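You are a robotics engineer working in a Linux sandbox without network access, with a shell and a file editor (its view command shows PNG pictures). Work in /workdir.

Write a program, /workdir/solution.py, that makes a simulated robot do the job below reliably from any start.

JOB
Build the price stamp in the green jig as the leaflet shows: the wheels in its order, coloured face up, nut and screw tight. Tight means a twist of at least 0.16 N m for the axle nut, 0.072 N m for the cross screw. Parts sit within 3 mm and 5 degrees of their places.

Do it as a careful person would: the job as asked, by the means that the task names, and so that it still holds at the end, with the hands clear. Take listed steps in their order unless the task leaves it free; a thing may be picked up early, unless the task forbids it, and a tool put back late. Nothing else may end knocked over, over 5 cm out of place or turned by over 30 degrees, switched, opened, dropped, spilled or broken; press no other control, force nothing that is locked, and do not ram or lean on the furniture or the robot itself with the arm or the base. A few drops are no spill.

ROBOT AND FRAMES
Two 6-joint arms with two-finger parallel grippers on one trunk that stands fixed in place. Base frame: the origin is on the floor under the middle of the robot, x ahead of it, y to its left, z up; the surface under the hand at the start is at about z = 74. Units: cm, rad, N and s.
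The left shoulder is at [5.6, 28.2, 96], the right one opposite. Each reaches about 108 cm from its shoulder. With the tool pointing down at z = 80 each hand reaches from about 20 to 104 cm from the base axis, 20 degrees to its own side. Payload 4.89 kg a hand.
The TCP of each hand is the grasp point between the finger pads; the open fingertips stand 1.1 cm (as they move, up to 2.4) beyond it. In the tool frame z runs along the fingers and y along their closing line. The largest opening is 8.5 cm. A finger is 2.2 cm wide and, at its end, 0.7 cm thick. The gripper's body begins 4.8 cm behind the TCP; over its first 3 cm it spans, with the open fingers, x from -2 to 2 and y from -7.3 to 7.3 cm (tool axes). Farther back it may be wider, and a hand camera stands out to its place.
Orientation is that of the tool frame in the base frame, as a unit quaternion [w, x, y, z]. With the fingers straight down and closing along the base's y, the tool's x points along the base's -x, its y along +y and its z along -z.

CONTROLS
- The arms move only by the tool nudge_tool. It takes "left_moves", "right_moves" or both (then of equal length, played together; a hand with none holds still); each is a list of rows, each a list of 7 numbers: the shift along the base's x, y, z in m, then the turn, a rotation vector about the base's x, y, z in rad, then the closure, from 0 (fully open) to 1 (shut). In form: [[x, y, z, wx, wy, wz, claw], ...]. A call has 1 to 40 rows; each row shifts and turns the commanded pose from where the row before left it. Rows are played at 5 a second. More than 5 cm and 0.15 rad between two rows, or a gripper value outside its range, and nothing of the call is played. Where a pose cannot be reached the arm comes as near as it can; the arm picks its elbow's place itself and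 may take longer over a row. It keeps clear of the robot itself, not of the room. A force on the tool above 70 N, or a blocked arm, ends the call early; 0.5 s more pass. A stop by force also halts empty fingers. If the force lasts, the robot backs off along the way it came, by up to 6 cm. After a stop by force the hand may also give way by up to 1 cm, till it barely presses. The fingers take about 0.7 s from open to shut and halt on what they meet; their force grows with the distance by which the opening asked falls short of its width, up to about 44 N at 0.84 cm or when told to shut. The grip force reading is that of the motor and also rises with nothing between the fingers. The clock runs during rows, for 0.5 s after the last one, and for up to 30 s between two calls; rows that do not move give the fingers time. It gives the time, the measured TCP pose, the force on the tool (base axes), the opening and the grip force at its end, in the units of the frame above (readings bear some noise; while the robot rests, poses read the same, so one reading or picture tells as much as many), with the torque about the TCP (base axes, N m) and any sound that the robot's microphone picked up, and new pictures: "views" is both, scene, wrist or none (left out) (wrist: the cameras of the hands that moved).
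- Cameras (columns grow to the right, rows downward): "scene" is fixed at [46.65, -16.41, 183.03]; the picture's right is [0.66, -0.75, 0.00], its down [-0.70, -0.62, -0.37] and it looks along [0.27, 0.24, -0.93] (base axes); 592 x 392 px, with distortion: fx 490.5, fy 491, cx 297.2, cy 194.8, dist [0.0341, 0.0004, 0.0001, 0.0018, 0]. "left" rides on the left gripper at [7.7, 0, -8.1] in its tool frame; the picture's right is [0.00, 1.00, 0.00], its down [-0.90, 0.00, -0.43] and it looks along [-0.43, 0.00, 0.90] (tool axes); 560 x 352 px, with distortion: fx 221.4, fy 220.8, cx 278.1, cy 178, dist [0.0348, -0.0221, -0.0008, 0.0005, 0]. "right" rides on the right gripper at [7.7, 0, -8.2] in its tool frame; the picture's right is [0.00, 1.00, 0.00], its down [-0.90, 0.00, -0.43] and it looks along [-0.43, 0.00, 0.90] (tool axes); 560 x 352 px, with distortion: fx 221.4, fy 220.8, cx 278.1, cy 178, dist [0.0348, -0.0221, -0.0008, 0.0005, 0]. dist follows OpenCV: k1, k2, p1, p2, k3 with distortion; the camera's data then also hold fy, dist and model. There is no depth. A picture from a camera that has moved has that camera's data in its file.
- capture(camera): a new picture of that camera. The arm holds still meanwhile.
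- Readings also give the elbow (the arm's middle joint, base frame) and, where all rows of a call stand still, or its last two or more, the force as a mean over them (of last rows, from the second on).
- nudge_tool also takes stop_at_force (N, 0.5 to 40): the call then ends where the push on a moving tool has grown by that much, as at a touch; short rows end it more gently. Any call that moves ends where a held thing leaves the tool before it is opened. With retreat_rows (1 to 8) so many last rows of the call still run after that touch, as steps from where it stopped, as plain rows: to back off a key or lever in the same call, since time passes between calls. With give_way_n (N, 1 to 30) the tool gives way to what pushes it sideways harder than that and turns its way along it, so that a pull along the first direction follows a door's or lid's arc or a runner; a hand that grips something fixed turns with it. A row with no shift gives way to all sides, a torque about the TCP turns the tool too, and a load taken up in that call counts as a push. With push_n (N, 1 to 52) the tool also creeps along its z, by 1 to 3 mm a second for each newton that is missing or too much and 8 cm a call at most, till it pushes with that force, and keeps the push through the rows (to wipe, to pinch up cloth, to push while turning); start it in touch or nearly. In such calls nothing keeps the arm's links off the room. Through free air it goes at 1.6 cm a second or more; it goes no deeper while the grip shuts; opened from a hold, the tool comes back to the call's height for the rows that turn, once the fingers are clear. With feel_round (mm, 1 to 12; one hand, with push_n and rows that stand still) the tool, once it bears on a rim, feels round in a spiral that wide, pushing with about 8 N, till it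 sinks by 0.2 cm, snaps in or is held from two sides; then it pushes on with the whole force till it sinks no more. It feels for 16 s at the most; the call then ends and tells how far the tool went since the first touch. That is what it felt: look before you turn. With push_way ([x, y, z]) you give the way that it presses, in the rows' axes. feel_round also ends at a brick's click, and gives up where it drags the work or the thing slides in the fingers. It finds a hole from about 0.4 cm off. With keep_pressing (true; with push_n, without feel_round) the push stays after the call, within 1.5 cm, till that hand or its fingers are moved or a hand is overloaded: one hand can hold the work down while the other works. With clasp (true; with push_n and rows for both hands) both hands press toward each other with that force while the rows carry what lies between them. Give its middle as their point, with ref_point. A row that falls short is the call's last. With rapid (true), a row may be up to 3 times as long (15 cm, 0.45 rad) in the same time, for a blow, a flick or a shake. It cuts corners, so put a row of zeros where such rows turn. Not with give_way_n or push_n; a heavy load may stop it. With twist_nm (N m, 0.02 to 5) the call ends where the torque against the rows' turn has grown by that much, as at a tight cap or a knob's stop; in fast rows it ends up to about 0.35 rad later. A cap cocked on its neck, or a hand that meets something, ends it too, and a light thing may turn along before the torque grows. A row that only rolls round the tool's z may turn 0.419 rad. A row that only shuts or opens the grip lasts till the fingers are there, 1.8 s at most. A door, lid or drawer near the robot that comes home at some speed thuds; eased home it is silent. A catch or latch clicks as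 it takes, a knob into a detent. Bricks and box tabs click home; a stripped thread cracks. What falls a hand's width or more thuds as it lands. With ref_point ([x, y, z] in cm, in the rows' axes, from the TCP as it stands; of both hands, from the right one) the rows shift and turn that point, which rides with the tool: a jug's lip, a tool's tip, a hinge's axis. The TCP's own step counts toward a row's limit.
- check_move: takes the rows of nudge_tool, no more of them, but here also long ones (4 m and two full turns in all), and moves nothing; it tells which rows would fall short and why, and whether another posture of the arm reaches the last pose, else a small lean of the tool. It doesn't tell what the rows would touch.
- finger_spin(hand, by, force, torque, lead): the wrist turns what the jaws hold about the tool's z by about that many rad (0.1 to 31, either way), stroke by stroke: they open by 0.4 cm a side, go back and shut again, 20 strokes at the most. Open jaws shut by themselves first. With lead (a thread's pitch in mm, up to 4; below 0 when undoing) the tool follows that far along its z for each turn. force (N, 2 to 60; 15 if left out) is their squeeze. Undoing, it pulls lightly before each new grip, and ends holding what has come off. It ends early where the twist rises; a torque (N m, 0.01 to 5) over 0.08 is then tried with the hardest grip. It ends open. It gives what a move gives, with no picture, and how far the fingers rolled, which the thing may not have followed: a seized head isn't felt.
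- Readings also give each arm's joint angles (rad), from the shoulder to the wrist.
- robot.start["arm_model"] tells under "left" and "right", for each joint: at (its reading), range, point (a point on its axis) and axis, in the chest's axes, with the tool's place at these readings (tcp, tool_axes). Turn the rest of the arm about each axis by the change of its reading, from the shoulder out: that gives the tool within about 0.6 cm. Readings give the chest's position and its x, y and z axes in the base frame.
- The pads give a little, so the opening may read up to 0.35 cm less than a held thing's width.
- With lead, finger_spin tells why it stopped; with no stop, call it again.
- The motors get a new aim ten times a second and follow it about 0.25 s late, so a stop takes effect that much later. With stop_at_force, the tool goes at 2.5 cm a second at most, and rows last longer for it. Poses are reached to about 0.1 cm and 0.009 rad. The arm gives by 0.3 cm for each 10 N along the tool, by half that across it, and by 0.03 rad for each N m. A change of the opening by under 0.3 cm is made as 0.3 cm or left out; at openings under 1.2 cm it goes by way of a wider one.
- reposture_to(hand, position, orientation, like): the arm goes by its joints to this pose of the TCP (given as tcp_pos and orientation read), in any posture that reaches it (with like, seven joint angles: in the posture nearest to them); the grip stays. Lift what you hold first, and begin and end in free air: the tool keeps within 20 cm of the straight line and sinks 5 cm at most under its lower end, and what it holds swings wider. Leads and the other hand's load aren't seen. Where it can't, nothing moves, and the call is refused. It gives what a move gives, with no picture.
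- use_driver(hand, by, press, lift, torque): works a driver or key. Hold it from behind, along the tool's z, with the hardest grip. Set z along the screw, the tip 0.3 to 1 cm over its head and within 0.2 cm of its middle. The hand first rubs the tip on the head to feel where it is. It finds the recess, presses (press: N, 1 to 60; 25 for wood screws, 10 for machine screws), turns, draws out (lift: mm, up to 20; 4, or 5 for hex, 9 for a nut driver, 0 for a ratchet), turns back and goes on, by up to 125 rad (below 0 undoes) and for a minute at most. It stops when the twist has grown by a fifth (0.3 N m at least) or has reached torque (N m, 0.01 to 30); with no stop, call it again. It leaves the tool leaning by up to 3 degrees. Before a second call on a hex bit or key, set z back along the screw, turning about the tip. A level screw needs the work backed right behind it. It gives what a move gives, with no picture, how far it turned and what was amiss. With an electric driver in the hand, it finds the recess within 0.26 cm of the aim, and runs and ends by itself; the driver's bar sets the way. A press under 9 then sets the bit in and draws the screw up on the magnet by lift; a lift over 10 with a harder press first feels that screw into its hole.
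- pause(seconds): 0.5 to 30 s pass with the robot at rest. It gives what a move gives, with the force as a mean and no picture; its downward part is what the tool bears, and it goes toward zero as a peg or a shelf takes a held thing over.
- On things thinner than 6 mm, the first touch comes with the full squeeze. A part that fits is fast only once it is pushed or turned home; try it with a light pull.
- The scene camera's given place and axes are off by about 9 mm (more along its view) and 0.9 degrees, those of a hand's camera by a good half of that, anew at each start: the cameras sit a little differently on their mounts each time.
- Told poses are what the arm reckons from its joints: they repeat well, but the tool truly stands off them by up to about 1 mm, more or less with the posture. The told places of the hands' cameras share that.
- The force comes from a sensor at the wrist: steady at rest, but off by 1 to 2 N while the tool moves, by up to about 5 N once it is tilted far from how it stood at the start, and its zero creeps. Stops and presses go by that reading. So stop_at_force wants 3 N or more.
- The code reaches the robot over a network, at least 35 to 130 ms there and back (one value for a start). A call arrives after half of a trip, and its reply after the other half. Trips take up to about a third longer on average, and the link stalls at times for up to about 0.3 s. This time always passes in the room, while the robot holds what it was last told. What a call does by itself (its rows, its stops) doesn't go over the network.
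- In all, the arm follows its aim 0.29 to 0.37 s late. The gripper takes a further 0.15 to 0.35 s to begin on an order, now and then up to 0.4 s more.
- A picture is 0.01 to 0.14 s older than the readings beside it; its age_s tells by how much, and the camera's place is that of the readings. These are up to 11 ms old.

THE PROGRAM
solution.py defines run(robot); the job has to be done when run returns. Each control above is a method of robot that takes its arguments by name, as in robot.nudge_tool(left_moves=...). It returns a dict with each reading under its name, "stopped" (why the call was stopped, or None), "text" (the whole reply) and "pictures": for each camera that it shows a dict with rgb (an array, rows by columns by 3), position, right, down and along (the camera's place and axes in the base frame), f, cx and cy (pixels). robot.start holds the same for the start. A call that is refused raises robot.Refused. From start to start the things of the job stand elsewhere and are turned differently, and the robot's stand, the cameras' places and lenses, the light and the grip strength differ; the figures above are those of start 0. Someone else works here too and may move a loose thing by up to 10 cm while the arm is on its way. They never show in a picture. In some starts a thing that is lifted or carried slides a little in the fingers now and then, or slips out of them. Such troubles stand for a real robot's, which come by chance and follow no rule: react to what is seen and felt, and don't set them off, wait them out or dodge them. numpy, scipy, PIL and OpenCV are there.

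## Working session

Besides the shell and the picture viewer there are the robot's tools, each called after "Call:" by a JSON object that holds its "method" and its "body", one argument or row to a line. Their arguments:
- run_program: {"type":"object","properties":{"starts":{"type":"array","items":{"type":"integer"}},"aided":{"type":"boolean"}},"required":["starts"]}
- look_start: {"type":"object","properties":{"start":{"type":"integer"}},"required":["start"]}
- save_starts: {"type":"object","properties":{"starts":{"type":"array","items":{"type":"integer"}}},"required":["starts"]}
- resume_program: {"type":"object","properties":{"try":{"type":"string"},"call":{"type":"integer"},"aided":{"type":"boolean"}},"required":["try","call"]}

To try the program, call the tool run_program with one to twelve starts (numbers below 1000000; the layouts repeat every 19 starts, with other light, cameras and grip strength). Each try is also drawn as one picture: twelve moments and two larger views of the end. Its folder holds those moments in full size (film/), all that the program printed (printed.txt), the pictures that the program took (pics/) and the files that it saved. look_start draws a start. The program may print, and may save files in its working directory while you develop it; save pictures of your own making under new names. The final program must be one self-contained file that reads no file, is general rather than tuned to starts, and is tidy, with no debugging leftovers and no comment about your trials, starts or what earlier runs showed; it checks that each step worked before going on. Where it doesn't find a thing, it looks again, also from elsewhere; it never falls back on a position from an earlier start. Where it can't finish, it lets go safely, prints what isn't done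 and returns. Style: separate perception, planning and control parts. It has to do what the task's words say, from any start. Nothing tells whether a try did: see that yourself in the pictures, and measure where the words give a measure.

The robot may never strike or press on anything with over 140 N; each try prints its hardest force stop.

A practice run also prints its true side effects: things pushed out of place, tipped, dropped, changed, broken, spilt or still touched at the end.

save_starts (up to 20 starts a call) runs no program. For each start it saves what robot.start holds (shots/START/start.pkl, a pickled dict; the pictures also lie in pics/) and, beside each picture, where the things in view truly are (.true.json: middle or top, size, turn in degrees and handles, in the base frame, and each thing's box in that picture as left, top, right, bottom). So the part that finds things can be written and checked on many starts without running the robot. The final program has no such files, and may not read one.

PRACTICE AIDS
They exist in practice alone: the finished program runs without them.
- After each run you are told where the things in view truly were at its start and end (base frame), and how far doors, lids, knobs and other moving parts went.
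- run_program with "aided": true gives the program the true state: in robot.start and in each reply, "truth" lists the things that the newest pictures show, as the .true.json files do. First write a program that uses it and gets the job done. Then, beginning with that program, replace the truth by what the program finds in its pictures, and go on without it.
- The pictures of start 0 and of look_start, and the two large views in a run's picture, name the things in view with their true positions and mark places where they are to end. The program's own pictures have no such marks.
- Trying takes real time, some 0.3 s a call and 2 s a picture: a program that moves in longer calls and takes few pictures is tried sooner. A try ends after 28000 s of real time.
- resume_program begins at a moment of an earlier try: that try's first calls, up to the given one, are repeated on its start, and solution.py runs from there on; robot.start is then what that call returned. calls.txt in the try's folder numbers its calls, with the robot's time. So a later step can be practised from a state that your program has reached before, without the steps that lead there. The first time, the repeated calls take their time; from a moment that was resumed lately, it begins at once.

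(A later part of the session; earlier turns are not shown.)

```bash
cd /workdir; ls; ls runs 2>/dev/null | tail -20; cat tmp/lg.sh; cat tmp/e20.py; cat tmp/w.py; wc -l dev/p*.py
```

```text
dev
pics
runs
shots
solution.py
start0
tmp
033_start57
034_start47
035_start47
036_start58
036_start59
036_start60
036_start61
036_start62
036_start63
036_start64
036_start65
036_start66
036_start67
036_start68
036_start69
037_start59
038_start58
038_start60
038_start66
038_start69
#!/bin/bash
# lg.sh RUN [from] [to]: condensed log
cat /workdir/runs/$1*/log.txt | grep -v -e "  at \[" -e "lower free" -e " again " | sed -e 's/^ *[0-9]* #//' -e 's/np.float64//g' -e 's/  */ /g' -e 's/ l0.0//' -e 's/| true [a-z ]*/T/' | cut -c1-${W:-150} | sed -n "${2:-1},${3:-9999}p"

import dataclasses
class Rev(Pinch):
    def tool(s,heading,tilt): return level_pose((0,0,0),heading)@s.base.tool(rad(s.base.headings[0]),rad(s.base.tilts[0]))
def rev(base,attitude,headings=(0,)):
    r=Rev(base.point,base.width,base.opening,tuple(headings),0.0,(abs(base.laying_tilt),),None,attitude,base.tilts[0]); r.base=base; return r
def look_at(b,kind,lead,tag):
    bl=b.room.blockers(b.room.strays.get(kind))
    vs=b.scout.close_views(lead.middle,kind.distance,all_but_jig(bl))
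    ax=lead.frame[:3,2]
    vs+=b.scout.close_views(lead.middle,kind.distance,all_but_jig(bl),math.atan2(ax[1],ax[0]),rad(25))
    fr=[stepped(lead.frame,[0,0,0,*t]) for t in [(0,0,0),*(np.eye(3)*.15),*(np.eye(3)*-.15),*(np.eye(3)*.3),*(np.eye(3)*-.3)]]
    gs=best_guesses(vs,kind.shape,fr,shift_grid(1.2,0.2,(-.4,-.2,0,.2)),3,bl)
    p=max((fit(vs,kind.shape,g,(.5,.5,.5,.15,.15,.15),blockers=bl) for g in gs),key=lambda x:x.support)
    LOG('UPSET',tag,kind.name,[v.n for v in vs],show(p.frame),'s%.2f'%p.support,'moved',offset_between(lead.frame,p.frame),near_truth(p.middle))
    pickle.dump(dict(kind=kind.name,tag=tag,views=[v.n for v in vs],frame=p.frame,lead=lead.frame),open('u%04d.pkl'%vs[0].n,'wb'))
    if kind in b.room.strays: b.room.strays[kind]=p
    return p,vs
def turn(b,step,part,views,pinches):
    st=dataclasses.replace(step,pinches=(BY_KNOB.__class__((0,0,0),1,1,()),*pinches))
    cl=clutter_points(views,b.scout.survey_views,part.middle,[*b.room.easels,part])
    g=plan_grasp(b.room,b.pilot.nearest_first(part.middle),st,b.plate,part,cl)
    if not b.pick(step.kind,part,g): b.back_off(g); raise Setback('touched')
    return b.lay_down(step.kind,g.arm)
def trial(b,step,seq):
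    kind=step.kind
    try:
        part,views=b.scout.find(kind,b.room.strays.get(kind))
        g=plan_grasp(b.room,b.pilot.nearest_first(part.middle),step,b.plate,part,clutter_points(views,b.scout.survey_views,part.middle,[*b.room.easels,part]))
        b.pick(kind,part,g); lead=b.lay_down(kind,g.arm); part,views=b.scout.find(kind,lead)
        for tag,pinches in seq:
            LOG('TURN',kind.name,tag)
            lead=turn(b,step,part,views,pinches or step.pinches[1:])
            if tag=='up':
                b.scout.close_views(np.array([*lead.middle[:2]+(3,-4),TABLE+1]),28,[])
                part,views=b.scout.find(kind,lead)
            else:
                part,views=look_at(b,kind,lead,tag)
                b.scout.close_views(np.array([*part.middle[:2]+(-4,5),TABLE+1]),28,[])
    except Setback as e:
        print('trial failed',kind.name,e)
        try: b.recover(step,None)
        except Exception as e: print('recover failed',e)
def run(robot):
  try:
    b=Builder(Rec(robot)); b.prepare(); S=b.steps
    plate,block,wheel,nut,screw=S[0],S[1],S[2],S[-3],S[-2]
    which=WHICH[round(b.room.jig.frame[0,3]/5)*5,round((b.room.jig.frame[1,3]-3.5)/5)*5]
    if which==0:
        trial(b,block,[('side',[rev(p,UPRIGHT) for p in RIGHTING_BLOCK[1:3]]),('down',[rev(p,ON_SIDE[s]) for p in RIGHTING_BLOCK[3:] for s in (1,-1)]),('side',None),('up',None),('back',[rev(RIGHTING_BLOCK[0],UPRIGHT)]),('up',None)])
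    if which==1:
        trial(b,plate,[('side',[rev(RIGHTING_PLATE[0],UPRIGHT)]),('up',None),('side',[rev(RIGHTING_PLATE[1],UPRIGHT)]),('up',None)])
        b.scout.survey(93)
        trial(b,screw,[('head',[turning(UPRIGHT,(-0.6,0,0),0.4,[180],-50,42)]),('up',None)])
    if which==2:
        for w in (S[2],S[4]): trial(b,w,[('rim',[rev(RIGHTING_WHEEL[1],UPRIGHT,range(0,360,36))]),('down',[rev(RIGHTING_WHEEL[0],ON_RIM,(0,180))]),('rim',None),('up',None)])
    if which==3:
        trial(b,nut,[('rim',[rev(RIGHTING_NUT[1],UPRIGHT,range(0,360,30))]),('down',[rev(RIGHTING_NUT[0],ON_RIM,(0,180))]),('rim',None),('up',None)])
        trial(b,S[-5],[('rim',[rev(RIGHTING_WHEEL[1],UPRIGHT,range(0,360,36))]),('down',[rev(RIGHTING_WHEEL[0],ON_RIM,(0,180))])])
    b.stand_back()
  except Exception: LOG(traceback.format_exc()); raise
WHICH={(80,5):0,(75,10):1,(75,0):2,(70,5):3}
    81 dev/p0_geometry.py
    75 dev/p1_camera.py
   129 dev/p2_solids.py
    79 dev/p3_models.py
   203 dev/p4_fitting.py
   171 dev/p5_finding.py
   342 dev/p5z_parts.py
    77 dev/p6_kinematics.py
   383 dev/p7_planning.py
   148 dev/p8_arm.py
   501 dev/p9_control.py
  2189 total
```

```bash
cd /workdir; cat dev/p0_geometry.py dev/p1_camera.py dev/p2_solids.py dev/p3_models.py
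```

```text
import contextlib
import functools
import itertools
import math
from dataclasses import dataclass, field

import cv2
import numpy as np
from scipy import ndimage
from scipy.spatial import cKDTree
from scipy.spatial.distance import cdist
from scipy.spatial.transform import Rotation

# ======================================================================================
# Geometry (cm, rad; poses are 4x4 matrices)
# ======================================================================================

EX, EY, EZ = np.eye(3)
DOWN = np.diag([-1.0, 1.0, -1.0])
rad = math.radians


def rot(vector):
    return cv2.Rodrigues(np.asarray(vector, float))[0]


def rotvec(matrix):
    return Rotation.from_matrix(matrix).as_rotvec()


def pose(position=(0, 0, 0), rotation=np.eye(3)):
    out = np.eye(4)
    out[:3, :3], out[:3, 3] = rotation, position
    return out


def inverse(frame):
    return pose(-frame[:3, :3].T @ frame[:3, 3], frame[:3, :3].T)


def apply(frame, points):
    return np.asarray(points, float) @ frame[:3, :3].T + frame[:3, 3]


def shifted(frame, shift):
    """The frame moved along the base's axes."""
    return pose(frame[:3, 3] + shift, frame[:3, :3])


def stepped(frame, step):
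    """The frame moved and turned in its own axes by [x, y, z, wx, wy, wz]."""
    return frame @ pose(step[:3], rot(step[3:]))


def level_pose(position, yaw=0.0):
    return pose(position, rot(EZ * yaw))


def yaw_of(frame):
    return math.atan2(frame[1, 0], frame[0, 0])


def lean_of(frame):
    return math.acos(min(1.0, frame[2, 2]))


def wrap(angle):
    return (angle + math.pi) % (2 * math.pi) - math.pi


def norm(vector):
    return float(np.linalg.norm(vector))


def unit(vectors):
    return vectors / np.maximum(np.linalg.norm(vectors, axis=-1, keepdims=True), 1e-9)


def tool_axes(heading=0.0, tilt=0.0):
    """Fingers down, the camera behind them; tilt swings the fingertips toward the heading."""
    return rot(EZ * heading) @ rot(EY * -tilt) @ DOWN


# ======================================================================================
# Perception: cameras
# ======================================================================================

class Mount:
    """Where a hand's camera sits on its tool, as told and as calibrated, and its white balance."""

    def __init__(self, tool, picture):
        axes = tool[:3, :3].T @ camera_axes(picture)
        self.told = pose(tool[:3, :3].T @ (picture["position"] - tool[:3, 3]), axes)
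        self.true = self.told.copy()
        rgb = np.asarray(picture["rgb"], np.float32)[:len(picture["rgb"]) // 2] + 1
        self.balance = 1 / np.median(rgb / rgb.mean(2, keepdims=True), axis=(0, 1))


def camera_axes(picture):
    u, _, vt = np.linalg.svd(np.column_stack([picture[k] for k in ("right", "down", "along")]))
    return u @ vt


class View:
    """A picture with its lens and the pose of the tool that carried the camera."""

    def __init__(self, picture, mount, tcp, opening):
        self.rgb = np.asarray(picture["rgb"], np.float32) * mount.balance
        self.mount, self.opening = mount, opening
        self.tool = pose(tcp, camera_axes(picture) @ mount.told[:3, :3].T)
        self.focal = np.array([picture["f"], picture.get("fy", picture["f"])], float)
        self.centre = np.array([picture["cx"], picture["cy"]], float)
        self.dist = np.array(picture.get("dist", np.zeros(5)), float)
        self.size = np.array(self.rgb.shape[1::-1])
        self.brightness = float(np.median(self.rgb[:self.size[1] * 2 // 3:4, ::4]))
        self.cache = {}

    @property
    def camera(self):
        return self.tool @ self.mount.true

    @property
    def eye(self):
        return self.camera[:3, 3]

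    def project(self, points):
        """Pixels of base-frame points; far outside the picture for those out of sight."""
        local = apply(inverse(self.camera), points)
        depth = np.maximum(local[..., 2], 1e-3)
        x, y = local[..., 0] / depth, local[..., 1] / depth
        r2 = x * x + y * y
        k1, k2, p1, p2, k3 = self.dist
        gain = 1 + r2 * (k1 + r2 * (k2 + r2 * k3))
        bent = np.stack([x * gain + 2 * p1 * x * y + p2 * (r2 + 2 * x * x),
                         y * gain + p1 * (r2 + 2 * y * y) + 2 * p2 * x * y], -1)
        limit = 1.3 * np.sum((self.size / 2 / self.focal) ** 2)
        return np.where((r2 < limit)[..., None], bent * self.focal + self.centre, -1000.0)

    def rays(self, pixels):
        pixels = np.asarray(pixels, float)
        lens = np.array([[self.focal[0], 0, self.centre[0]], [0, self.focal[1], self.centre[1]], [0, 0, 1]])
        flat = cv2.undistortPointsIter(pixels.reshape(-1, 1, 2), lens, self.dist, None, None,
                                       (cv2.TERM_CRITERIA_COUNT, 20, 0)).reshape(pixels.shape)
        return unit(np.concatenate([flat, np.ones_like(flat[..., :1])], -1) @ self.camera[:3, :3].T)

    def on_plane(self, pixels, height):
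        rays = self.rays(pixels)
        return self.eye + rays * ((height - self.eye[2]) / np.minimum(rays[..., 2], -1e-3))[..., None]


def sample(image, pixels, method=cv2.INTER_LINEAR):
    """The image's values at an array of pixels."""
    flat = pixels.reshape(-1, 2).astype(np.float32)
    rows = np.concatenate([flat, np.zeros((-len(flat) % 512, 2), np.float32)]).reshape(-1, 512, 2)
    values = cv2.remap(image, rows, None, method, borderMode=cv2.BORDER_REPLICATE)
    return values.reshape(-1, *image.shape[2:])[:len(flat)].reshape(pixels.shape[:-1] + image.shape[2:])


# ======================================================================================
# Perception: solid models and their outlines
# ======================================================================================

def circle(radius, x=0.0, y=0.0, sides=24):
    angles = np.arange(sides) * 2 * math.pi / sides
    return np.column_stack([x + radius * np.cos(angles), y + radius * np.sin(angles)])


def rounded_square(power):
    return circle(1) / np.sum(abs(circle(1)) ** power, 1, keepdims=True) ** (1 / power)


def rectangle(x0, x1, y0, y1):
    return np.array([[x0, y0], [x1, y0], [x1, y1], [x0, y1]], float)


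def tongue(radius, length):
    """A half disc round the origin, drawn out along x to a square end."""
    angles = np.linspace(math.pi / 2, 3 * math.pi / 2, 13)
    arc = radius * np.column_stack([np.cos(angles), np.sin(angles)])
    return np.vstack([arc, [[length, -radius], [length, radius]]])


def at_height(outline, z):
    return np.column_stack([outline, np.full(len(outline), z)])


class Lines:
    """Straight pieces, each between two faces, cut into evenly spread sample points."""

    def __init__(self, starts, ends, normals_a, normals_b, crease, spacing):
        counts = np.maximum(1, np.round(np.linalg.norm(ends - starts, axis=1) / spacing)).astype(int)
        index = np.repeat(np.arange(len(starts)), counts)
        share = np.concatenate([(np.arange(n) + 0.5) / n for n in counts])[:, None]
        self.points = starts[index] * (1 - share) + ends[index] * share
        self.tangents = unit(ends - starts)[index]
        self.normals_a, self.normals_b, self.crease = normals_a[index], normals_b[index], crease[index]

    def drawn(self, eye):
        """Which samples lie on a silhouette or on a sharp edge that faces the eye."""
        sight = eye - self.points
        a, b = (np.sum(sight * normals, 1) > 0 for normals in (self.normals_a, self.normals_b))
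        return (a != b) | (a & b & self.crease)


class Solid:
    """A convex body between two counter-clockwise rings of corners, the upper one last."""

    def __init__(self, lower, upper, rims=(True, True), spacing=0.2, beneath=None):
        self.corners = np.vstack([lower, upper])
        count = len(lower)
        next_lower, next_upper = np.roll(lower, -1, 0), np.roll(upper, -1, 0)
        sides = unit(np.cross(next_lower - lower, upper - lower))
        up = unit(np.cross(lower - lower.mean(0), next_lower - lower.mean(0)).sum(0))
        self.normals = np.vstack([sides, -up, up])
        self.offsets = np.sum(self.normals * np.vstack([lower, lower[0], upper[0]]), 1)
        before = np.roll(sides, 1, 0)
        pieces = [(lower, upper, before, sides, np.sum(before * sides, 1) < 0.7)]
        for shown, ring, after, cap in zip(rims, (lower, upper), (next_lower, next_upper), (-up, up)):
            if shown:
                pieces.append((ring, after, sides, np.tile(cap, (count, 1)), np.ones(count, bool)))
        if beneath:
            pieces.append((lower, next_lower, sides, beneath.normals[:count], np.zeros(count, bool)))
        self.lines = Lines(*(np.concatenate(column) for column in zip(*pieces)), spacing)

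    def depth(self, points):
        """How far points lie inside (negative outside)."""
        return (self.offsets - points @ self.normals.T).min(-1)

    def hides(self, eye, points, margin=-0.02):
        """Whether the sight line to each point passes through the body grown by the margin."""
        room = self.offsets + margin - self.normals @ eye
        rate = (points - eye) @ self.normals.T
        with np.errstate(divide="ignore", invalid="ignore"):
            cut = room / rate
        enter = np.where(rate < 0, cut, 0).max(1)
        leave = np.where(rate > 0, cut, 1).min(1)
        return enter < np.minimum(leave, 1)


def prism(outline, z0, z1, **options):
    return Solid(at_height(outline, z0), at_height(outline, z1), **options)


def turned(profile, frame=np.eye(4), section=circle(1), spacing=0.2, rims=(0, -1)):
    """A lathed body round the frame's z, from its (height, radius) pairs; the rings listed in rims show as lines."""
    rings = [apply(frame, at_height(section * radius, z)) for z, radius in profile]
    solids = [None]
    for i, (lower, upper) in enumerate(itertools.pairwise(rings)):
        shown = (i in rims, i == len(rings) - 2 and -1 in rims)
        solids.append(Solid(lower, upper, shown, spacing, None if i in rims else solids[-1]))
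    return solids[1:]


def marking(outline, z, spacing=0.2, frame=np.eye(4)):
    """A closed line on a face that looks along the frame's z: a hole's rim, or a print's border."""
    ring = apply(frame, at_height(outline, z))
    ups = np.tile(frame[:3, 2], (len(ring), 1))
    return Lines(ring, np.roll(ring, -1, 0), ups, ups, np.ones(len(ring), bool), spacing)


class Shape:
    """A thing's model: convex bodies, and lines on them."""

    def __init__(self, solids, markings=()):
        self.solids = list(solids)
        self.lines = [solid.lines for solid in self.solids] + list(markings)
        self.points = np.vstack([lines.points for lines in self.lines])
        self.tangents = np.vstack([lines.tangents for lines in self.lines])
        self.corners = np.vstack([solid.corners for solid in self.solids])

    def depth(self, points):
        return np.max([solid.depth(points) for solid in self.solids], 0)

    def hides(self, eye, points, margin=-0.02):
        return np.any([solid.hides(eye, points, margin) for solid in self.solids], 0)

    def on_floor(self, axes):
        """Its pose when it is turned so and set on the floor, with its middle over the origin."""
        corners = self.corners @ axes.T
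        return pose((*-(corners.min(0) + corners.max(0))[:2] / 2, -corners[:, 2].min()), axes)

    def outline(self, eye):
        """The indices of the sample points that an eye in the shape's frame sees as edges."""
        index = np.flatnonzero(np.concatenate([lines.drawn(eye) for lines in self.lines]))
        return index[~self.hides(eye, self.points[index])]
# ======================================================================================
# Perception: the things' models. Origins lie at the bottom, on the axis of the axle where
# a part has one, and x runs from the axle toward the handle.
# ======================================================================================

TABLE = 74.0
TRAY_FLOOR, PEG_TOP = 0.5, 1.3
JIG_TOP = 0.95
PLATE = 0.38
AXLE = 8.5
BLOCK_X, BLOCK = 4.3, 6.15
WHEEL, SPACER, COVER, NUT = 0.9, 0.4, 0.38, 1.4
COVER_SEAT = 6.6
SCREW, SHANK = 1.78, 1.42
PAN_HEAD = [(SHANK, 0.45), (SHANK + 0.2, 0.45), (SHANK + 0.31, 0.39), (SCREW, 0.28)]
SCREW_AT_REST = pose((0, 0, 0.33), rot(EY * rad(80))) @ pose((0, 0, -SCREW / 2))
DRIVER_SHAFT = [(0, 0.05), (0.43, 0.26), (4.27, 0.26)]
DRIVER_HANDLE = [(4.27, 1.16), (4.5, 1.42), (5.37, 1.32), (6.32, 1.67), (7.83, 1.75), (8.55, 1.78), (9.07, 1.38), (9.38, 0.77)]
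DRIVER_AT_REST = pose((0, 0, 1.23), rot(EY * rad(84.5))) @ pose((0, 0, -4.75))
ALONG_X = np.array([[0.0, 1, 0], [0, 0, 1], [1, 0, 0]]).T
SHEET = pose((0, 0, 0.45), rot(EX * rad(60)))
WHEEL_ICONS = [(11.0, 26.3), (19.1, 26.3), (-13.2, 17.45), (-5.1, 17.45), (2.95, 17.45)]
KNOB = [(1.6, 0.9), (2.4, 0.68), (3.4, 0.56), (4.6, 0.93), (5.8, 1.36), (6.8, 1.35), (7.6, 1.11), (7.9, 0.6)]

# Attitudes in which a fall may leave a part
UPRIGHT, UPSIDE_DOWN = np.eye(3), rot(EX * math.pi)
ON_RIM, ON_BACK = rot(EY * rad(90)), rot(EY * rad(-90))
ON_SIDE = {side: rot(EX * rad(90 * side)) for side in (1, -1)}
ON_EDGE_AND_AXLE = {side: rot(EX * rad(97.5 * side)) for side in (1, -1)}
ON_KNOB = rot(EY * rad(17.7))
ON_HEAD = rot(EY * rad(100))

JIG_SHAPE = Shape(
    [prism(rectangle(-4, 14, -4.2, 4.2), 0, JIG_TOP), prism(rectangle(9.35, 10.27, -1.18, 1.18), JIG_TOP, 2.95)],
    [marking(rectangle(-2.45, 7.06, -2.45, 2.45), 1.18), marking(tongue(1.595, 6.2), 1.18)]
    + [marking(circle(0.39, x, y, 12), 0.93) for x in (-3.17, 13.24) for y in (-3.32, 3.32)])
AXLE_SHAPE = Shape(
    [prism(tongue(1.5, 6.1), 0, PLATE), *turned([(PLATE, 0.4), (AXLE - 0.2, 0.4), (AXLE, 0.3)])]
    + [prism(circle(0.25, x, 0, 12), PLATE, 1.2) for x in (3.5, 5.1)])
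BLOCK_SHAPE = Shape(
    [prism(rectangle(-1.6, 1.6, -1.3, 1.3), 0, BLOCK), *turned(KNOB, pose((0, 0, 3.08), ALONG_X))],
    [marking(circle(0.24, sides=12), BLOCK)])
WHEEL_SHAPE = Shape([prism(circle(2.06, sides=10) @ rot(EZ * math.pi / 2)[:2, :2], 0, WHEEL)],
                    [marking(circle(1.73), WHEEL), marking(circle(0.46), WHEEL)])
SPACER_SHAPE = Shape([prism(circle(1.3, sides=36), 0, SPACER)], [marking(circle(0.45), SPACER)])
COVER_SHAPE = Shape([prism(tongue(1.5, 6.1), 0, COVER)],
                    [marking(circle(0.44), COVER), marking(circle(0.29, BLOCK_X, 0, 16), COVER)])
NUT_SHAPE = Shape([prism(circle(1.37, sides=36), 0.4, NUT), prism(circle(0.7), 0, 0.4, rims=(False, False))],
                  [marking(circle(0.45), NUT)])
SCREW_SHAPE, LYING_SCREW_SHAPE = (
    Shape(turned([(0, 0.2), (SHANK, 0.2)], frame, spacing=0.08) + turned(PAN_HEAD, frame, spacing=0.08, rims=(0,)),
          [marking(circle(0.27), SCREW, 0.08, frame)]) for frame in (np.eye(4), SCREW_AT_REST))
DRIVER_SHAPE, LYING_DRIVER_SHAPE = (
    Shape(turned(DRIVER_SHAFT, frame, spacing=0.1) + turned(DRIVER_HANDLE, frame, rounded_square(2.5) * (0.95, 1), rims=(2, 5)))
    for frame in (np.eye(4), DRIVER_AT_REST))
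LEAFLET_SHAPE = Shape([Solid(*(apply(SHEET, at_height(rectangle(-21, 21, 0, 30), z)) for z in (-0.05, 0)), spacing=0.6)])
EASEL_SHAPE = Shape([Solid(at_height(rectangle(-21, 21, 0, 19.5), 0), at_height(rectangle(-21, 21, 14.9, 15.2), 26.5),
                           spacing=2)])


def fingertip(opening):
    """How far the fingertips stand beyond the TCP; the fingers swing on links."""
    return math.sqrt(5.75 ** 2 - (opening / 2 - 0.57) ** 2) - 3.33


@functools.lru_cache(maxsize=256)
def hand_shape(opening):
    """The pads, links and palm in the tool frame."""
    half, tip = opening / 2, fingertip(opening)
    solids = [prism(rectangle(-3.1, 3.1, -3.8, 3.8), -14, -6.4)]
    for side in (-1, 1):
        def ring(width, inner, outer, z):
            return at_height(rectangle(-width, width, *sorted((side * inner, side * outer))), z)
        solids += [Solid(ring(1.1, half, half + 0.75, tip - 3.75), ring(1.1, half, half + 0.7, tip)),
                   Solid(ring(0.75, half + 0.5, half + 1.6, tip - 4.4), ring(0.75, half + 0.5, half + 1.2, tip - 0.5)),
                   Solid(ring(1.95, 0.7, 7.0, -8.0), ring(1.95, half + 0.1, half + 3.0, tip - 4.4))]
    return Shape(solids)
```

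```bash
cd /workdir; cat dev/p4_fitting.py dev/p5_finding.py
```

```text
# ======================================================================================
# Perception: fitting models to the edges in pictures
# ======================================================================================

@dataclass(eq=False)
class Body:
    """A shape at a pose: in the base frame, or in the tool frame while it is held."""
    shape: Shape
    frame: np.ndarray
    support: float = 0.0

    @property
    def points(self):
        return apply(self.frame, self.shape.points)

    @property
    def middle(self):
        return apply(self.frame, (self.shape.corners.min(0) + self.shape.corners.max(0)) / 2)

    def hides(self, eye, points, margin):
        back = inverse(self.frame)
        return self.shape.hides(apply(back, eye), apply(back, points), margin)


def in_sight(view, points, blockers=()):
    """Which points lie in the picture, with neither the fingers nor a blocker before them."""
    pixels = view.project(points)
    seen = np.all((pixels > 4) & (pixels < view.size - 5), 1)
    for body in (Body(hand_shape(round(view.opening, 1)), view.tool), *blockers):
        seen[seen] = ~body.hides(view.eye, points[seen], 0.06)
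    return seen


def seen_outline(view, shape, frame, blockers=()):
    """The outline's points and tangents that the view shows, in the shape's frame."""
    index = shape.outline(apply(inverse(frame), view.eye))
    index = index[in_sight(view, apply(frame, shape.points[index]), blockers)]
    return shape.points[index], shape.tangents[index]


def pixel_tangents(view, points, tangents):
    pixels = view.project(points)
    return pixels, unit(view.project(points + 0.02 * tangents) - pixels)


def edge_field(rgb, blur, floor=3.0):
    """Per pixel, a vector at twice the edge's angle, near unit length on clear edges."""
    gx, gy = (cv2.Sobel(rgb, cv2.CV_32F, *order, scale=0.125) for order in ((1, 0), (0, 1)))
    xx, yy, xy = (cv2.GaussianBlur(np.sum(product, 2), (0, 0), blur) for product in (gx * gx, gy * gy, gx * gy))
    return np.dstack([yy - xx, -2 * xy]) / (xx + yy + floor ** 2)[..., None]


def doubled(directions):
    x, y = directions[..., 0], directions[..., 1]
    return np.stack([x * x - y * y, 2 * x * y], -1)


def shift_scores(view, shape, frame, shifts, blockers=(), blur=0.8):
    """How well the outline lies on edges for each shift of the frame, from -1 to 1."""
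    points, tangents = seen_outline(view, shape, frame, blockers)
    if len(points) < 8:
        return np.zeros(len(shifts))
    stride = 1 + len(points) // 150
    points, tangents = apply(frame, points[::stride]), tangents[::stride] @ frame[:3, :3].T
    directions = doubled(pixel_tangents(view, points, tangents)[1])
    if blur not in view.cache:
        view.cache[blur] = edge_field(view.rgb, blur)
    found = sample(view.cache[blur], view.project(points + shifts[:, None]))
    return np.sum(found * directions, 2).mean(1)


def detail_scores(view, shape, frame, shifts, blockers=(), blur=0.8):
    """How much of the colourless fine detail round a small shape its silhouette covers for each shift, from 0 to 1."""
    if "detail" not in view.cache:
        grey = np.clip(view.rgb.mean(2), 0, 255)
        detail = np.minimum(abs(np.log((grey + 10) / (cv2.medianBlur(np.uint8(grey), 11) + np.float32(10)))), 0.4)
        view.cache["detail"] = detail * ~coloured(cv2.GaussianBlur(view.rgb, (0, 0), blur), 1)
    body = Body(shape, frame)
    if not in_sight(view, body.middle[None], blockers)[0]:
        return np.zeros(len(shifts))
    centre = view.project(body.middle)
    around = centre + shift_grid(round(1.4 * view.focal[0] / norm(view.eye - body.middle)), 1)[:, :2]
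    inside = around[body.hides(view.eye, view.eye + 100 * view.rays(around), 0.02)]
    found = sample(view.cache["detail"], inside + (view.project(body.middle + shifts) - centre)[:, None])
    return found.mean(1) / max(0.05, np.sort(sample(view.cache["detail"], around))[-len(inside):].mean())


def shift_grid(reach, step, heights=(0.0,)):
    ticks = np.arange(-round(reach / step), round(reach / step) + 1) * step
    return np.array([(x, y, z) for x in ticks for y in ticks for z in heights])


def best_guesses(views, shape, frames, shifts, count=1, blockers=(), blur=0.8, measures=(shift_scores,)):
    """The best shift of each frame; the best few of these."""
    ranked = []
    for frame in frames:
        scores = sum(measure(view, shape, frame, shifts, blockers, blur) for view in views for measure in measures)
        ranked.append((scores.max(), shifted(frame, shifts[scores.argmax()])))
    return [frame for _, frame in sorted(ranked, key=lambda entry: -entry[0])[:count]]


def nearest_edges(view, points, tangents, reach):
    """For each outline point: the edge pixel next to it, the outline's normal, and a weight."""
    pixels, along = pixel_tangents(view, points, tangents)
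    across = along[:, ::-1] * (-1, 1)
    offsets = np.arange(-reach - 1, reach + 1.01, 0.25)
    comb = pixels[:, None] + offsets[:, None] * across[:, None]
    profile = sum(sample(view.rgb, comb + k * along[:, None], cv2.INTER_CUBIC) for k in (-1, 0, 1)) / 3
    slope = np.linalg.norm(profile[:, 4:] - profile[:, :-4], axis=2)
    before, middle, after, offsets = slope[:, :-2], slope[:, 1:-1], slope[:, 2:], offsets[3:-3]
    merit = ((middle >= before) & (middle > after)) * np.minimum(middle, 25) * np.exp(-1.4 * (offsets / reach) ** 2)
    best = merit.argmax(1)
    a, b, c, merit = (values[np.arange(len(points)), best] for values in (before, middle, after, merit))
    offset = offsets[best] + 0.25 * np.clip(0.5 * (a - c) / np.minimum(a - 2 * b + c, -1e-6), -1, 1)
    return pixels + across * offset[:, None], across, np.where(merit > 0, np.clip((b - 3) / 10, 0, 1), 0)


def offset_between(frame, other):
    """The step that takes the frame to the other."""
    relative = inverse(frame) @ other
    return np.concatenate([relative[:3, 3], rotvec(relative[:3, :3])])


def robust_step(jacobian, misses, weights, scale, spread, strayed):
    """A least-squares step that plays down outliers and is tied to a prior."""
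    prior = (0.5 / np.maximum(spread, 1e-5)) ** 2
    step = np.zeros(len(prior))
    for _ in range(4):
        trust = weights / (1 + ((misses - jacobian @ step) / scale) ** 2)
        step = np.linalg.solve(jacobian.T @ (jacobian * trust[:, None]) + np.diag(prior),
                               jacobian.T @ (trust * misses) - prior * strayed)
    return step


def pose_jacobian(view, frame, points, across):
    """How the points' pixels move across the outline with each of the frame's six steps."""
    pixels = view.project(apply(frame, points))
    moved = view.project(np.array([apply(stepped(frame, step), points) for step in np.eye(6) * 1e-4]))
    return np.sum((moved - pixels) * across, 2).T / 1e-4


def fit(views, shape, frame, spread, held=False, blockers=(), prior=None, reaches=(3, 2, 2, 1.5, 1.5, 1.5)):
    """Pulls the shape onto the edges near it; spread bounds each of its frame's six steps."""
    prior = frame if prior is None else prior
    for reach in reaches:
        rows = []
        for view in views:
            place = view.tool @ frame if held else frame
            points, tangents = seen_outline(view, shape, place, blockers)
            if len(points) >= 8:
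                edges, across, weights = nearest_edges(view, apply(place, points), tangents @ place[:3, :3].T, reach)
                misses = np.sum((edges - view.project(apply(place, points))) * across, 1)
                rows.append((pose_jacobian(view, place, points, across), misses, weights))
        if not rows:
            return Body(shape, frame)
        jacobian, misses, weights = (np.concatenate(column) for column in zip(*rows))
        step = robust_step(jacobian, misses, weights, reach / 4, np.array(spread), offset_between(prior, frame))
        frame = stepped(frame, step)
    return Body(shape, frame, float(np.mean(np.minimum(2 * weights, 1) * (np.abs(misses) < 0.7))))


def mount_step(views, frame, marks, spread, prior):
    """One step for the camera's mount and the jig's pose, from (points, pixels, normals, weights) per view."""
    mount, rows = views[0].mount, []
    start = mount.true
    for view, (points, pixels, across, weights) in zip(views, marks):
        world = apply(frame, points)
        here, by_mount = view.project(world), []
        for step in np.eye(6) * 1e-4:
            mount.true = stepped(start, step)
            by_mount.append(np.sum((view.project(world) - here) * across, 1) / 1e-4)
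        mount.true = start
        rows.append((np.column_stack([pose_jacobian(view, frame, points, across), *by_mount]),
                     np.sum((pixels - here) * across, 1), weights))
    jacobian, misses, weights = (np.concatenate(column) for column in zip(*rows))
    strayed = np.concatenate([offset_between(prior, frame), offset_between(mount.told, start)])
    scale = max(0.35, float(np.median(np.abs(misses))))
    step = robust_step(jacobian, misses, weights, scale, np.array([*spread, 1, 1, 1, 0.02, 0.02, 0.02]), strayed)
    mount.true = stepped(start, step[6:])
    return stepped(frame, step[:6])


def calibrate(views, frame):
    """Finds the camera's true mount, and the jig with it, from varied views of the jig."""
    turns = [stepped(frame, [0, 0, 0, 0, 0, angle]) for angle in (-0.04, 0, 0.04)]
    shifts, spread, prior = shift_grid(2.4, 0.24, (-1.2, -0.6, 0, 0.6, 1.2)), (3, 3, 0.004, 0, 0, 0.2), frame
    guesses = [best_guesses([view], JIG_SHAPE, turns, shifts, blur=1.3)[0] for view in views]
    alone = [fit([view], JIG_SHAPE, guess, (1, 1, 1, 0.02, 0.02, 0.05)) for view, guess in zip(views, guesses)]
    marks = []
    for view, body in zip(views, alone):
        points, tangents = seen_outline(view, JIG_SHAPE, body.frame)
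        pixels, along = pixel_tangents(view, apply(body.frame, points), tangents @ body.frame[:3, :3].T)
        marks.append((points, pixels, along[:, ::-1] * (-1, 1), np.full(len(points), body.support ** 2)))
    for _ in range(6):
        frame = mount_step(views, frame, marks, spread, prior)
    for reach in (2.5, 2, 1.5, 1.5, 1.5):
        outlines = [seen_outline(view, JIG_SHAPE, frame) for view in views]
        marks = [(points, *nearest_edges(view, apply(frame, points), tangents @ frame[:3, :3].T, reach))
                 for view, (points, tangents) in zip(views, outlines)]
        frame = mount_step(views, frame, marks, spread, prior)
    return fit(views, JIG_SHAPE, frame, (0.1, 0.1, 0, 0, 0, 0.01), reaches=(1.5,))


# ======================================================================================
# Perception: finding things
# ======================================================================================

# hue, its tolerance (degrees), and the least saturation
WHEEL_TINTS = ("red", "blue", "yellow")
TINTS = {"red": (3, 16, 0.35), "blue": (223, 25, 0.3), "yellow": (47, 10, 0.45), "brass": (42, 8, 0.5),
         "maroon": (3, 20, 0.25), "green": (148, 25, 0.28)}


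def to_hsv(rgb):
    return np.moveaxis(cv2.cvtColor(np.float32(rgb).reshape(-1, 1, 3), cv2.COLOR_RGB2HSV).reshape(rgb.shape), -1, 0)


def coloured(rgb, margin):
    """Which pixels of a picture lie within the margin of a clear colour."""
    return ndimage.binary_dilation(to_hsv(rgb)[1] > 0.22, iterations=margin)


def hue_miss(hue, tint):
    return np.abs((hue - TINTS[tint][0] + 180) % 360 - 180)


def tinted(rgb, tint):
    """How well pixels match a tint, from 0 to 1."""
    _, width, least = TINTS[tint]
    hue, saturation, value = to_hsv(rgb)
    return (np.clip(2.5 - 2 * hue_miss(hue, tint) / width, 0, 1)
            * np.clip(0.5 + 8 * (saturation * value / (value + 6) - least), 0, 1))


def clear_pixels(view, blockers=()):
    """1 where the picture shows neither the hand nor a blocker, else 0."""
    pixels = np.stack(np.meshgrid(*(np.arange(1.5, size, 4) for size in view.size)), -1)
    far = (view.eye + 200 * view.rays(pixels)).reshape(-1, 3)
    hidden = [body.hides(view.eye, far, 0.15) for body in (Body(hand_shape(round(view.opening, 1)), view.tool), *blockers)]
    clear = cv2.erode(np.float32(~np.any(hidden, 0)).reshape(pixels.shape[:2]), np.ones((2, 2)))
    clear = cv2.resize(clear, tuple(view.size), interpolation=cv2.INTER_NEAREST)
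    clear[[0, -1]] = clear[:, [0, -1]] = 0
    return clear


class Plan:
    """A view laid flat on a level plane: rows run along the base's y, columns along its x."""

    def __init__(self, view, height, pitch=0.2, blockers=()):
        reach = 1.5 * (view.eye[2] - height)
        xs, ys = (np.arange(-reach, reach, pitch) + middle for middle in view.eye[:2])
        self.points = np.stack(np.broadcast_arrays(xs, ys[:, None], height), -1)
        pixels = view.project(self.points)
        valid = sample(clear_pixels(view, blockers), pixels) > 0.99
        used = (ndimage.find_objects(np.uint8(valid)) or [np.s_[:9, :9]])[0]
        self.points, self.valid, self.pitch = self.points[used], valid[used], pitch
        self.rgb = sample(view.rgb, pixels[used])

    def cells(self, reach, yaw=0.0):
        """The x and y of a filter's cells, in axes turned by the yaw."""
        ticks = np.arange(-math.ceil(reach / self.pitch), math.ceil(reach / self.pitch) + 1) * self.pitch
        x, y = np.meshgrid(ticks, ticks)
        return x * math.cos(yaw) + y * math.sin(yaw), y * math.cos(yaw) - x * math.sin(yaw)

    def sightings(self, scores, yaws, least, apart=1.5):
        """The peaks of one score map for each yaw, as (score, pose)."""
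        best, index = np.max(scores, 0), np.argmax(scores, 0)
        window = np.ones((2 * round(apart / self.pitch) + 1,) * 2)
        peaks = np.nonzero((best >= cv2.dilate(best, window)) & (best > least) & self.valid)
        return [(float(best[cell]), level_pose(self.points[cell], yaws[index[cell]])) for cell in zip(*peaks)]

    def outlines(self, shape, height, least, yaws):
        """Where edges run like those of the shape's level face at that height."""
        level = (abs(shape.points[:, 2] - height) < 0.01) & (abs(shape.tangents[:, 2]) < 0.01)
        field = edge_field(self.rgb, 0.8, 2.0) * cv2.erode(np.float32(self.valid), np.ones((5, 5)))[..., None]
        reach, scores = math.ceil(abs(shape.points[level, :2]).max() * 1.1 / self.pitch), []
        for yaw in yaws:
            points, tangents = (vectors[level] @ rot(EZ * yaw).T for vectors in (shape.points, shape.tangents))
            columns, rows = np.round(points[:, :2].T / self.pitch).astype(int) + reach
            kernel = np.zeros((2 * reach + 1, 2 * reach + 1, 2))
            np.add.at(kernel, (rows, columns), doubled(tangents) / len(points))
            scores.append(sum(filtered(field[..., k], kernel[..., k]) for k in range(2)))
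        return self.sightings(scores, yaws, least)

    def patches(self, match, outside, reach, least, yaws=(0.0,), border=0.8):
        """Where a patch matches and its border does not; outside(x, y) is the distance from its outline."""
        scores = []
        for yaw in yaws:
            distance = outside(*self.cells(reach + border, yaw))
            inner, outer = distance < 0, (distance > 0.25 * border) & (distance < 1.25 * border)
            scores.append(filtered(match * self.valid, inner / inner.sum() - outer / outer.sum()))
        return self.sightings(scores, yaws, least)


def filtered(image, kernel):
    return cv2.filter2D(np.float32(image), -1, np.float32(kernel), borderType=cv2.BORDER_CONSTANT)


def strongest(sightings, count, apart=2.0):
    """The poses of the best sightings that lie apart from each other."""
    frames = []
    for _, frame in sorted(sightings, key=lambda sighting: -sighting[0]):
        if len(frames) < count and all(norm((frame - other)[:2, 3]) > apart for other in frames):
            frames.append(frame)
    return frames


def find_jig(views):
    """The jig's pose to about a centimetre, or None."""
    found = []
    for view in views:
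        plan = Plan(view, TABLE + JIG_TOP, 0.4)
        seen = plan.patches(tinted(plan.rgb, "green"), lambda x, y: np.maximum(abs(x) - 9, abs(y) - 4.2), 10.5, 0.35,
                            np.radians(np.arange(0, 180, 6)), 1.6)
        for middle in strongest(seen, 2, 6):
            frames = [stepped(middle, [0, 0, -JIG_TOP, 0, 0, turn + half]) @ pose((-5, 0, 0))
                      for turn in (-0.1, -0.05, 0, 0.05, 0.1) for half in (0, math.pi)]
            for guess in best_guesses([view], JIG_SHAPE, frames, shift_grid(1.5, 0.25, (-1.2, -0.6, 0, 0.6, 1.2)), 2):
                found.append(fit([view], JIG_SHAPE, guess, (1, 1, 1, 0.02, 0.02, 0.1)))
    best = max(found, key=lambda body: body.support, default=None)
    if best and best.support > 0.5:
        return level_pose((*best.frame[:2, 3], TABLE), yaw_of(best.frame))
    return None


def find_leaflet(views, jig):
    """The leaflet that stands behind the jig, or None."""
    frames = [stepped(jig, [5, 15, 0, 0, 0, turn]) for turn in np.radians(np.arange(-15, 16, 3))]
    shifts = np.array([(x, y, 0) for x in np.arange(-20, 20, 0.7) for y in np.arange(-7, 7, 0.7)]) @ jig[:3, :3].T
    guesses = best_guesses(views, LEAFLET_SHAPE, frames, shifts, 3, blur=2.0)
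    best = max((fit(views, LEAFLET_SHAPE, guess, (2, 2, 0.3, 0.01, 0, 0.1), reaches=(5, 4, 3, 2, 2, 2))
                for guess in guesses), key=lambda body: body.support)
    return level_pose((*best.frame[:2, 3], TABLE), yaw_of(best.frame)) if best.support > 0.6 else None


def refit_leaflet(views, leaflet):
    guess = best_guesses(views, LEAFLET_SHAPE, [leaflet], shift_grid(2.5, 0.25), blur=1.5)[0]
    return fit(views, LEAFLET_SHAPE, guess, (1, 1, 0.03, 0.002, 0, 0.1), reaches=(6, 4, 3, 2, 2, 2)).frame


def read_wheel_order(views, leaflet):
    """The colours of the wheels that the leaflet's steps call for, or None."""
    order = []
    for x, y in WHEEL_ICONS:
        icon, paper = (apply(leaflet @ SHEET, shift_grid(reach, reach / 4) + (x, y, 0)) for reach in (0.45, 2.0))
        colours = [sample(view.rgb, view.project(icon)).mean(0) / np.median(sample(view.rgb, view.project(paper)), 0)
                   for view in views if in_sight(view, paper).all()]
        if not colours:
            return None
        hue, saturation, _ = to_hsv(np.mean(colours, 0))
        tint = min(WHEEL_TINTS, key=lambda name: hue_miss(hue, name))
        if saturation < 0.15 or hue_miss(hue, tint) > 20:
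            return None
        order.append(tint)
    return order


def find_wall(views, jig, outward, distances, blockers):
    """The wall in a direction from the jig, as (normal, offset), by the shade at its foot; or None."""
    normal = jig[:3, :3] @ outward
    points = (jig[:3, 3] + np.multiply.outer(distances, normal)[:, None]
              + np.multiply.outer(np.arange(-55, 55, 0.5), np.cross(EZ, normal)))
    total, count = np.zeros((2, len(distances)))
    for view in views:
        pixels = view.project(points)
        shade = ndimage.uniform_filter(np.log(sample(view.rgb, pixels).mean(2) + 5), (3, 9))
        ridge = (np.roll(shade, 8, 0) + np.roll(shade, -8, 0)) / 2 - shade
        valid = ndimage.minimum_filter(sample(clear_pixels(view, blockers), pixels), (19, 9), mode="constant") > 0.99
        total += np.sum(np.clip(ridge, -0.1, 0.1) * valid, 1)
        count += np.sum(valid, 1)
    strength = total / (count + 50)
    return (normal, jig[:3, 3] @ normal + distances[strength.argmax()]) if strength.max() > 0.03 else None
```

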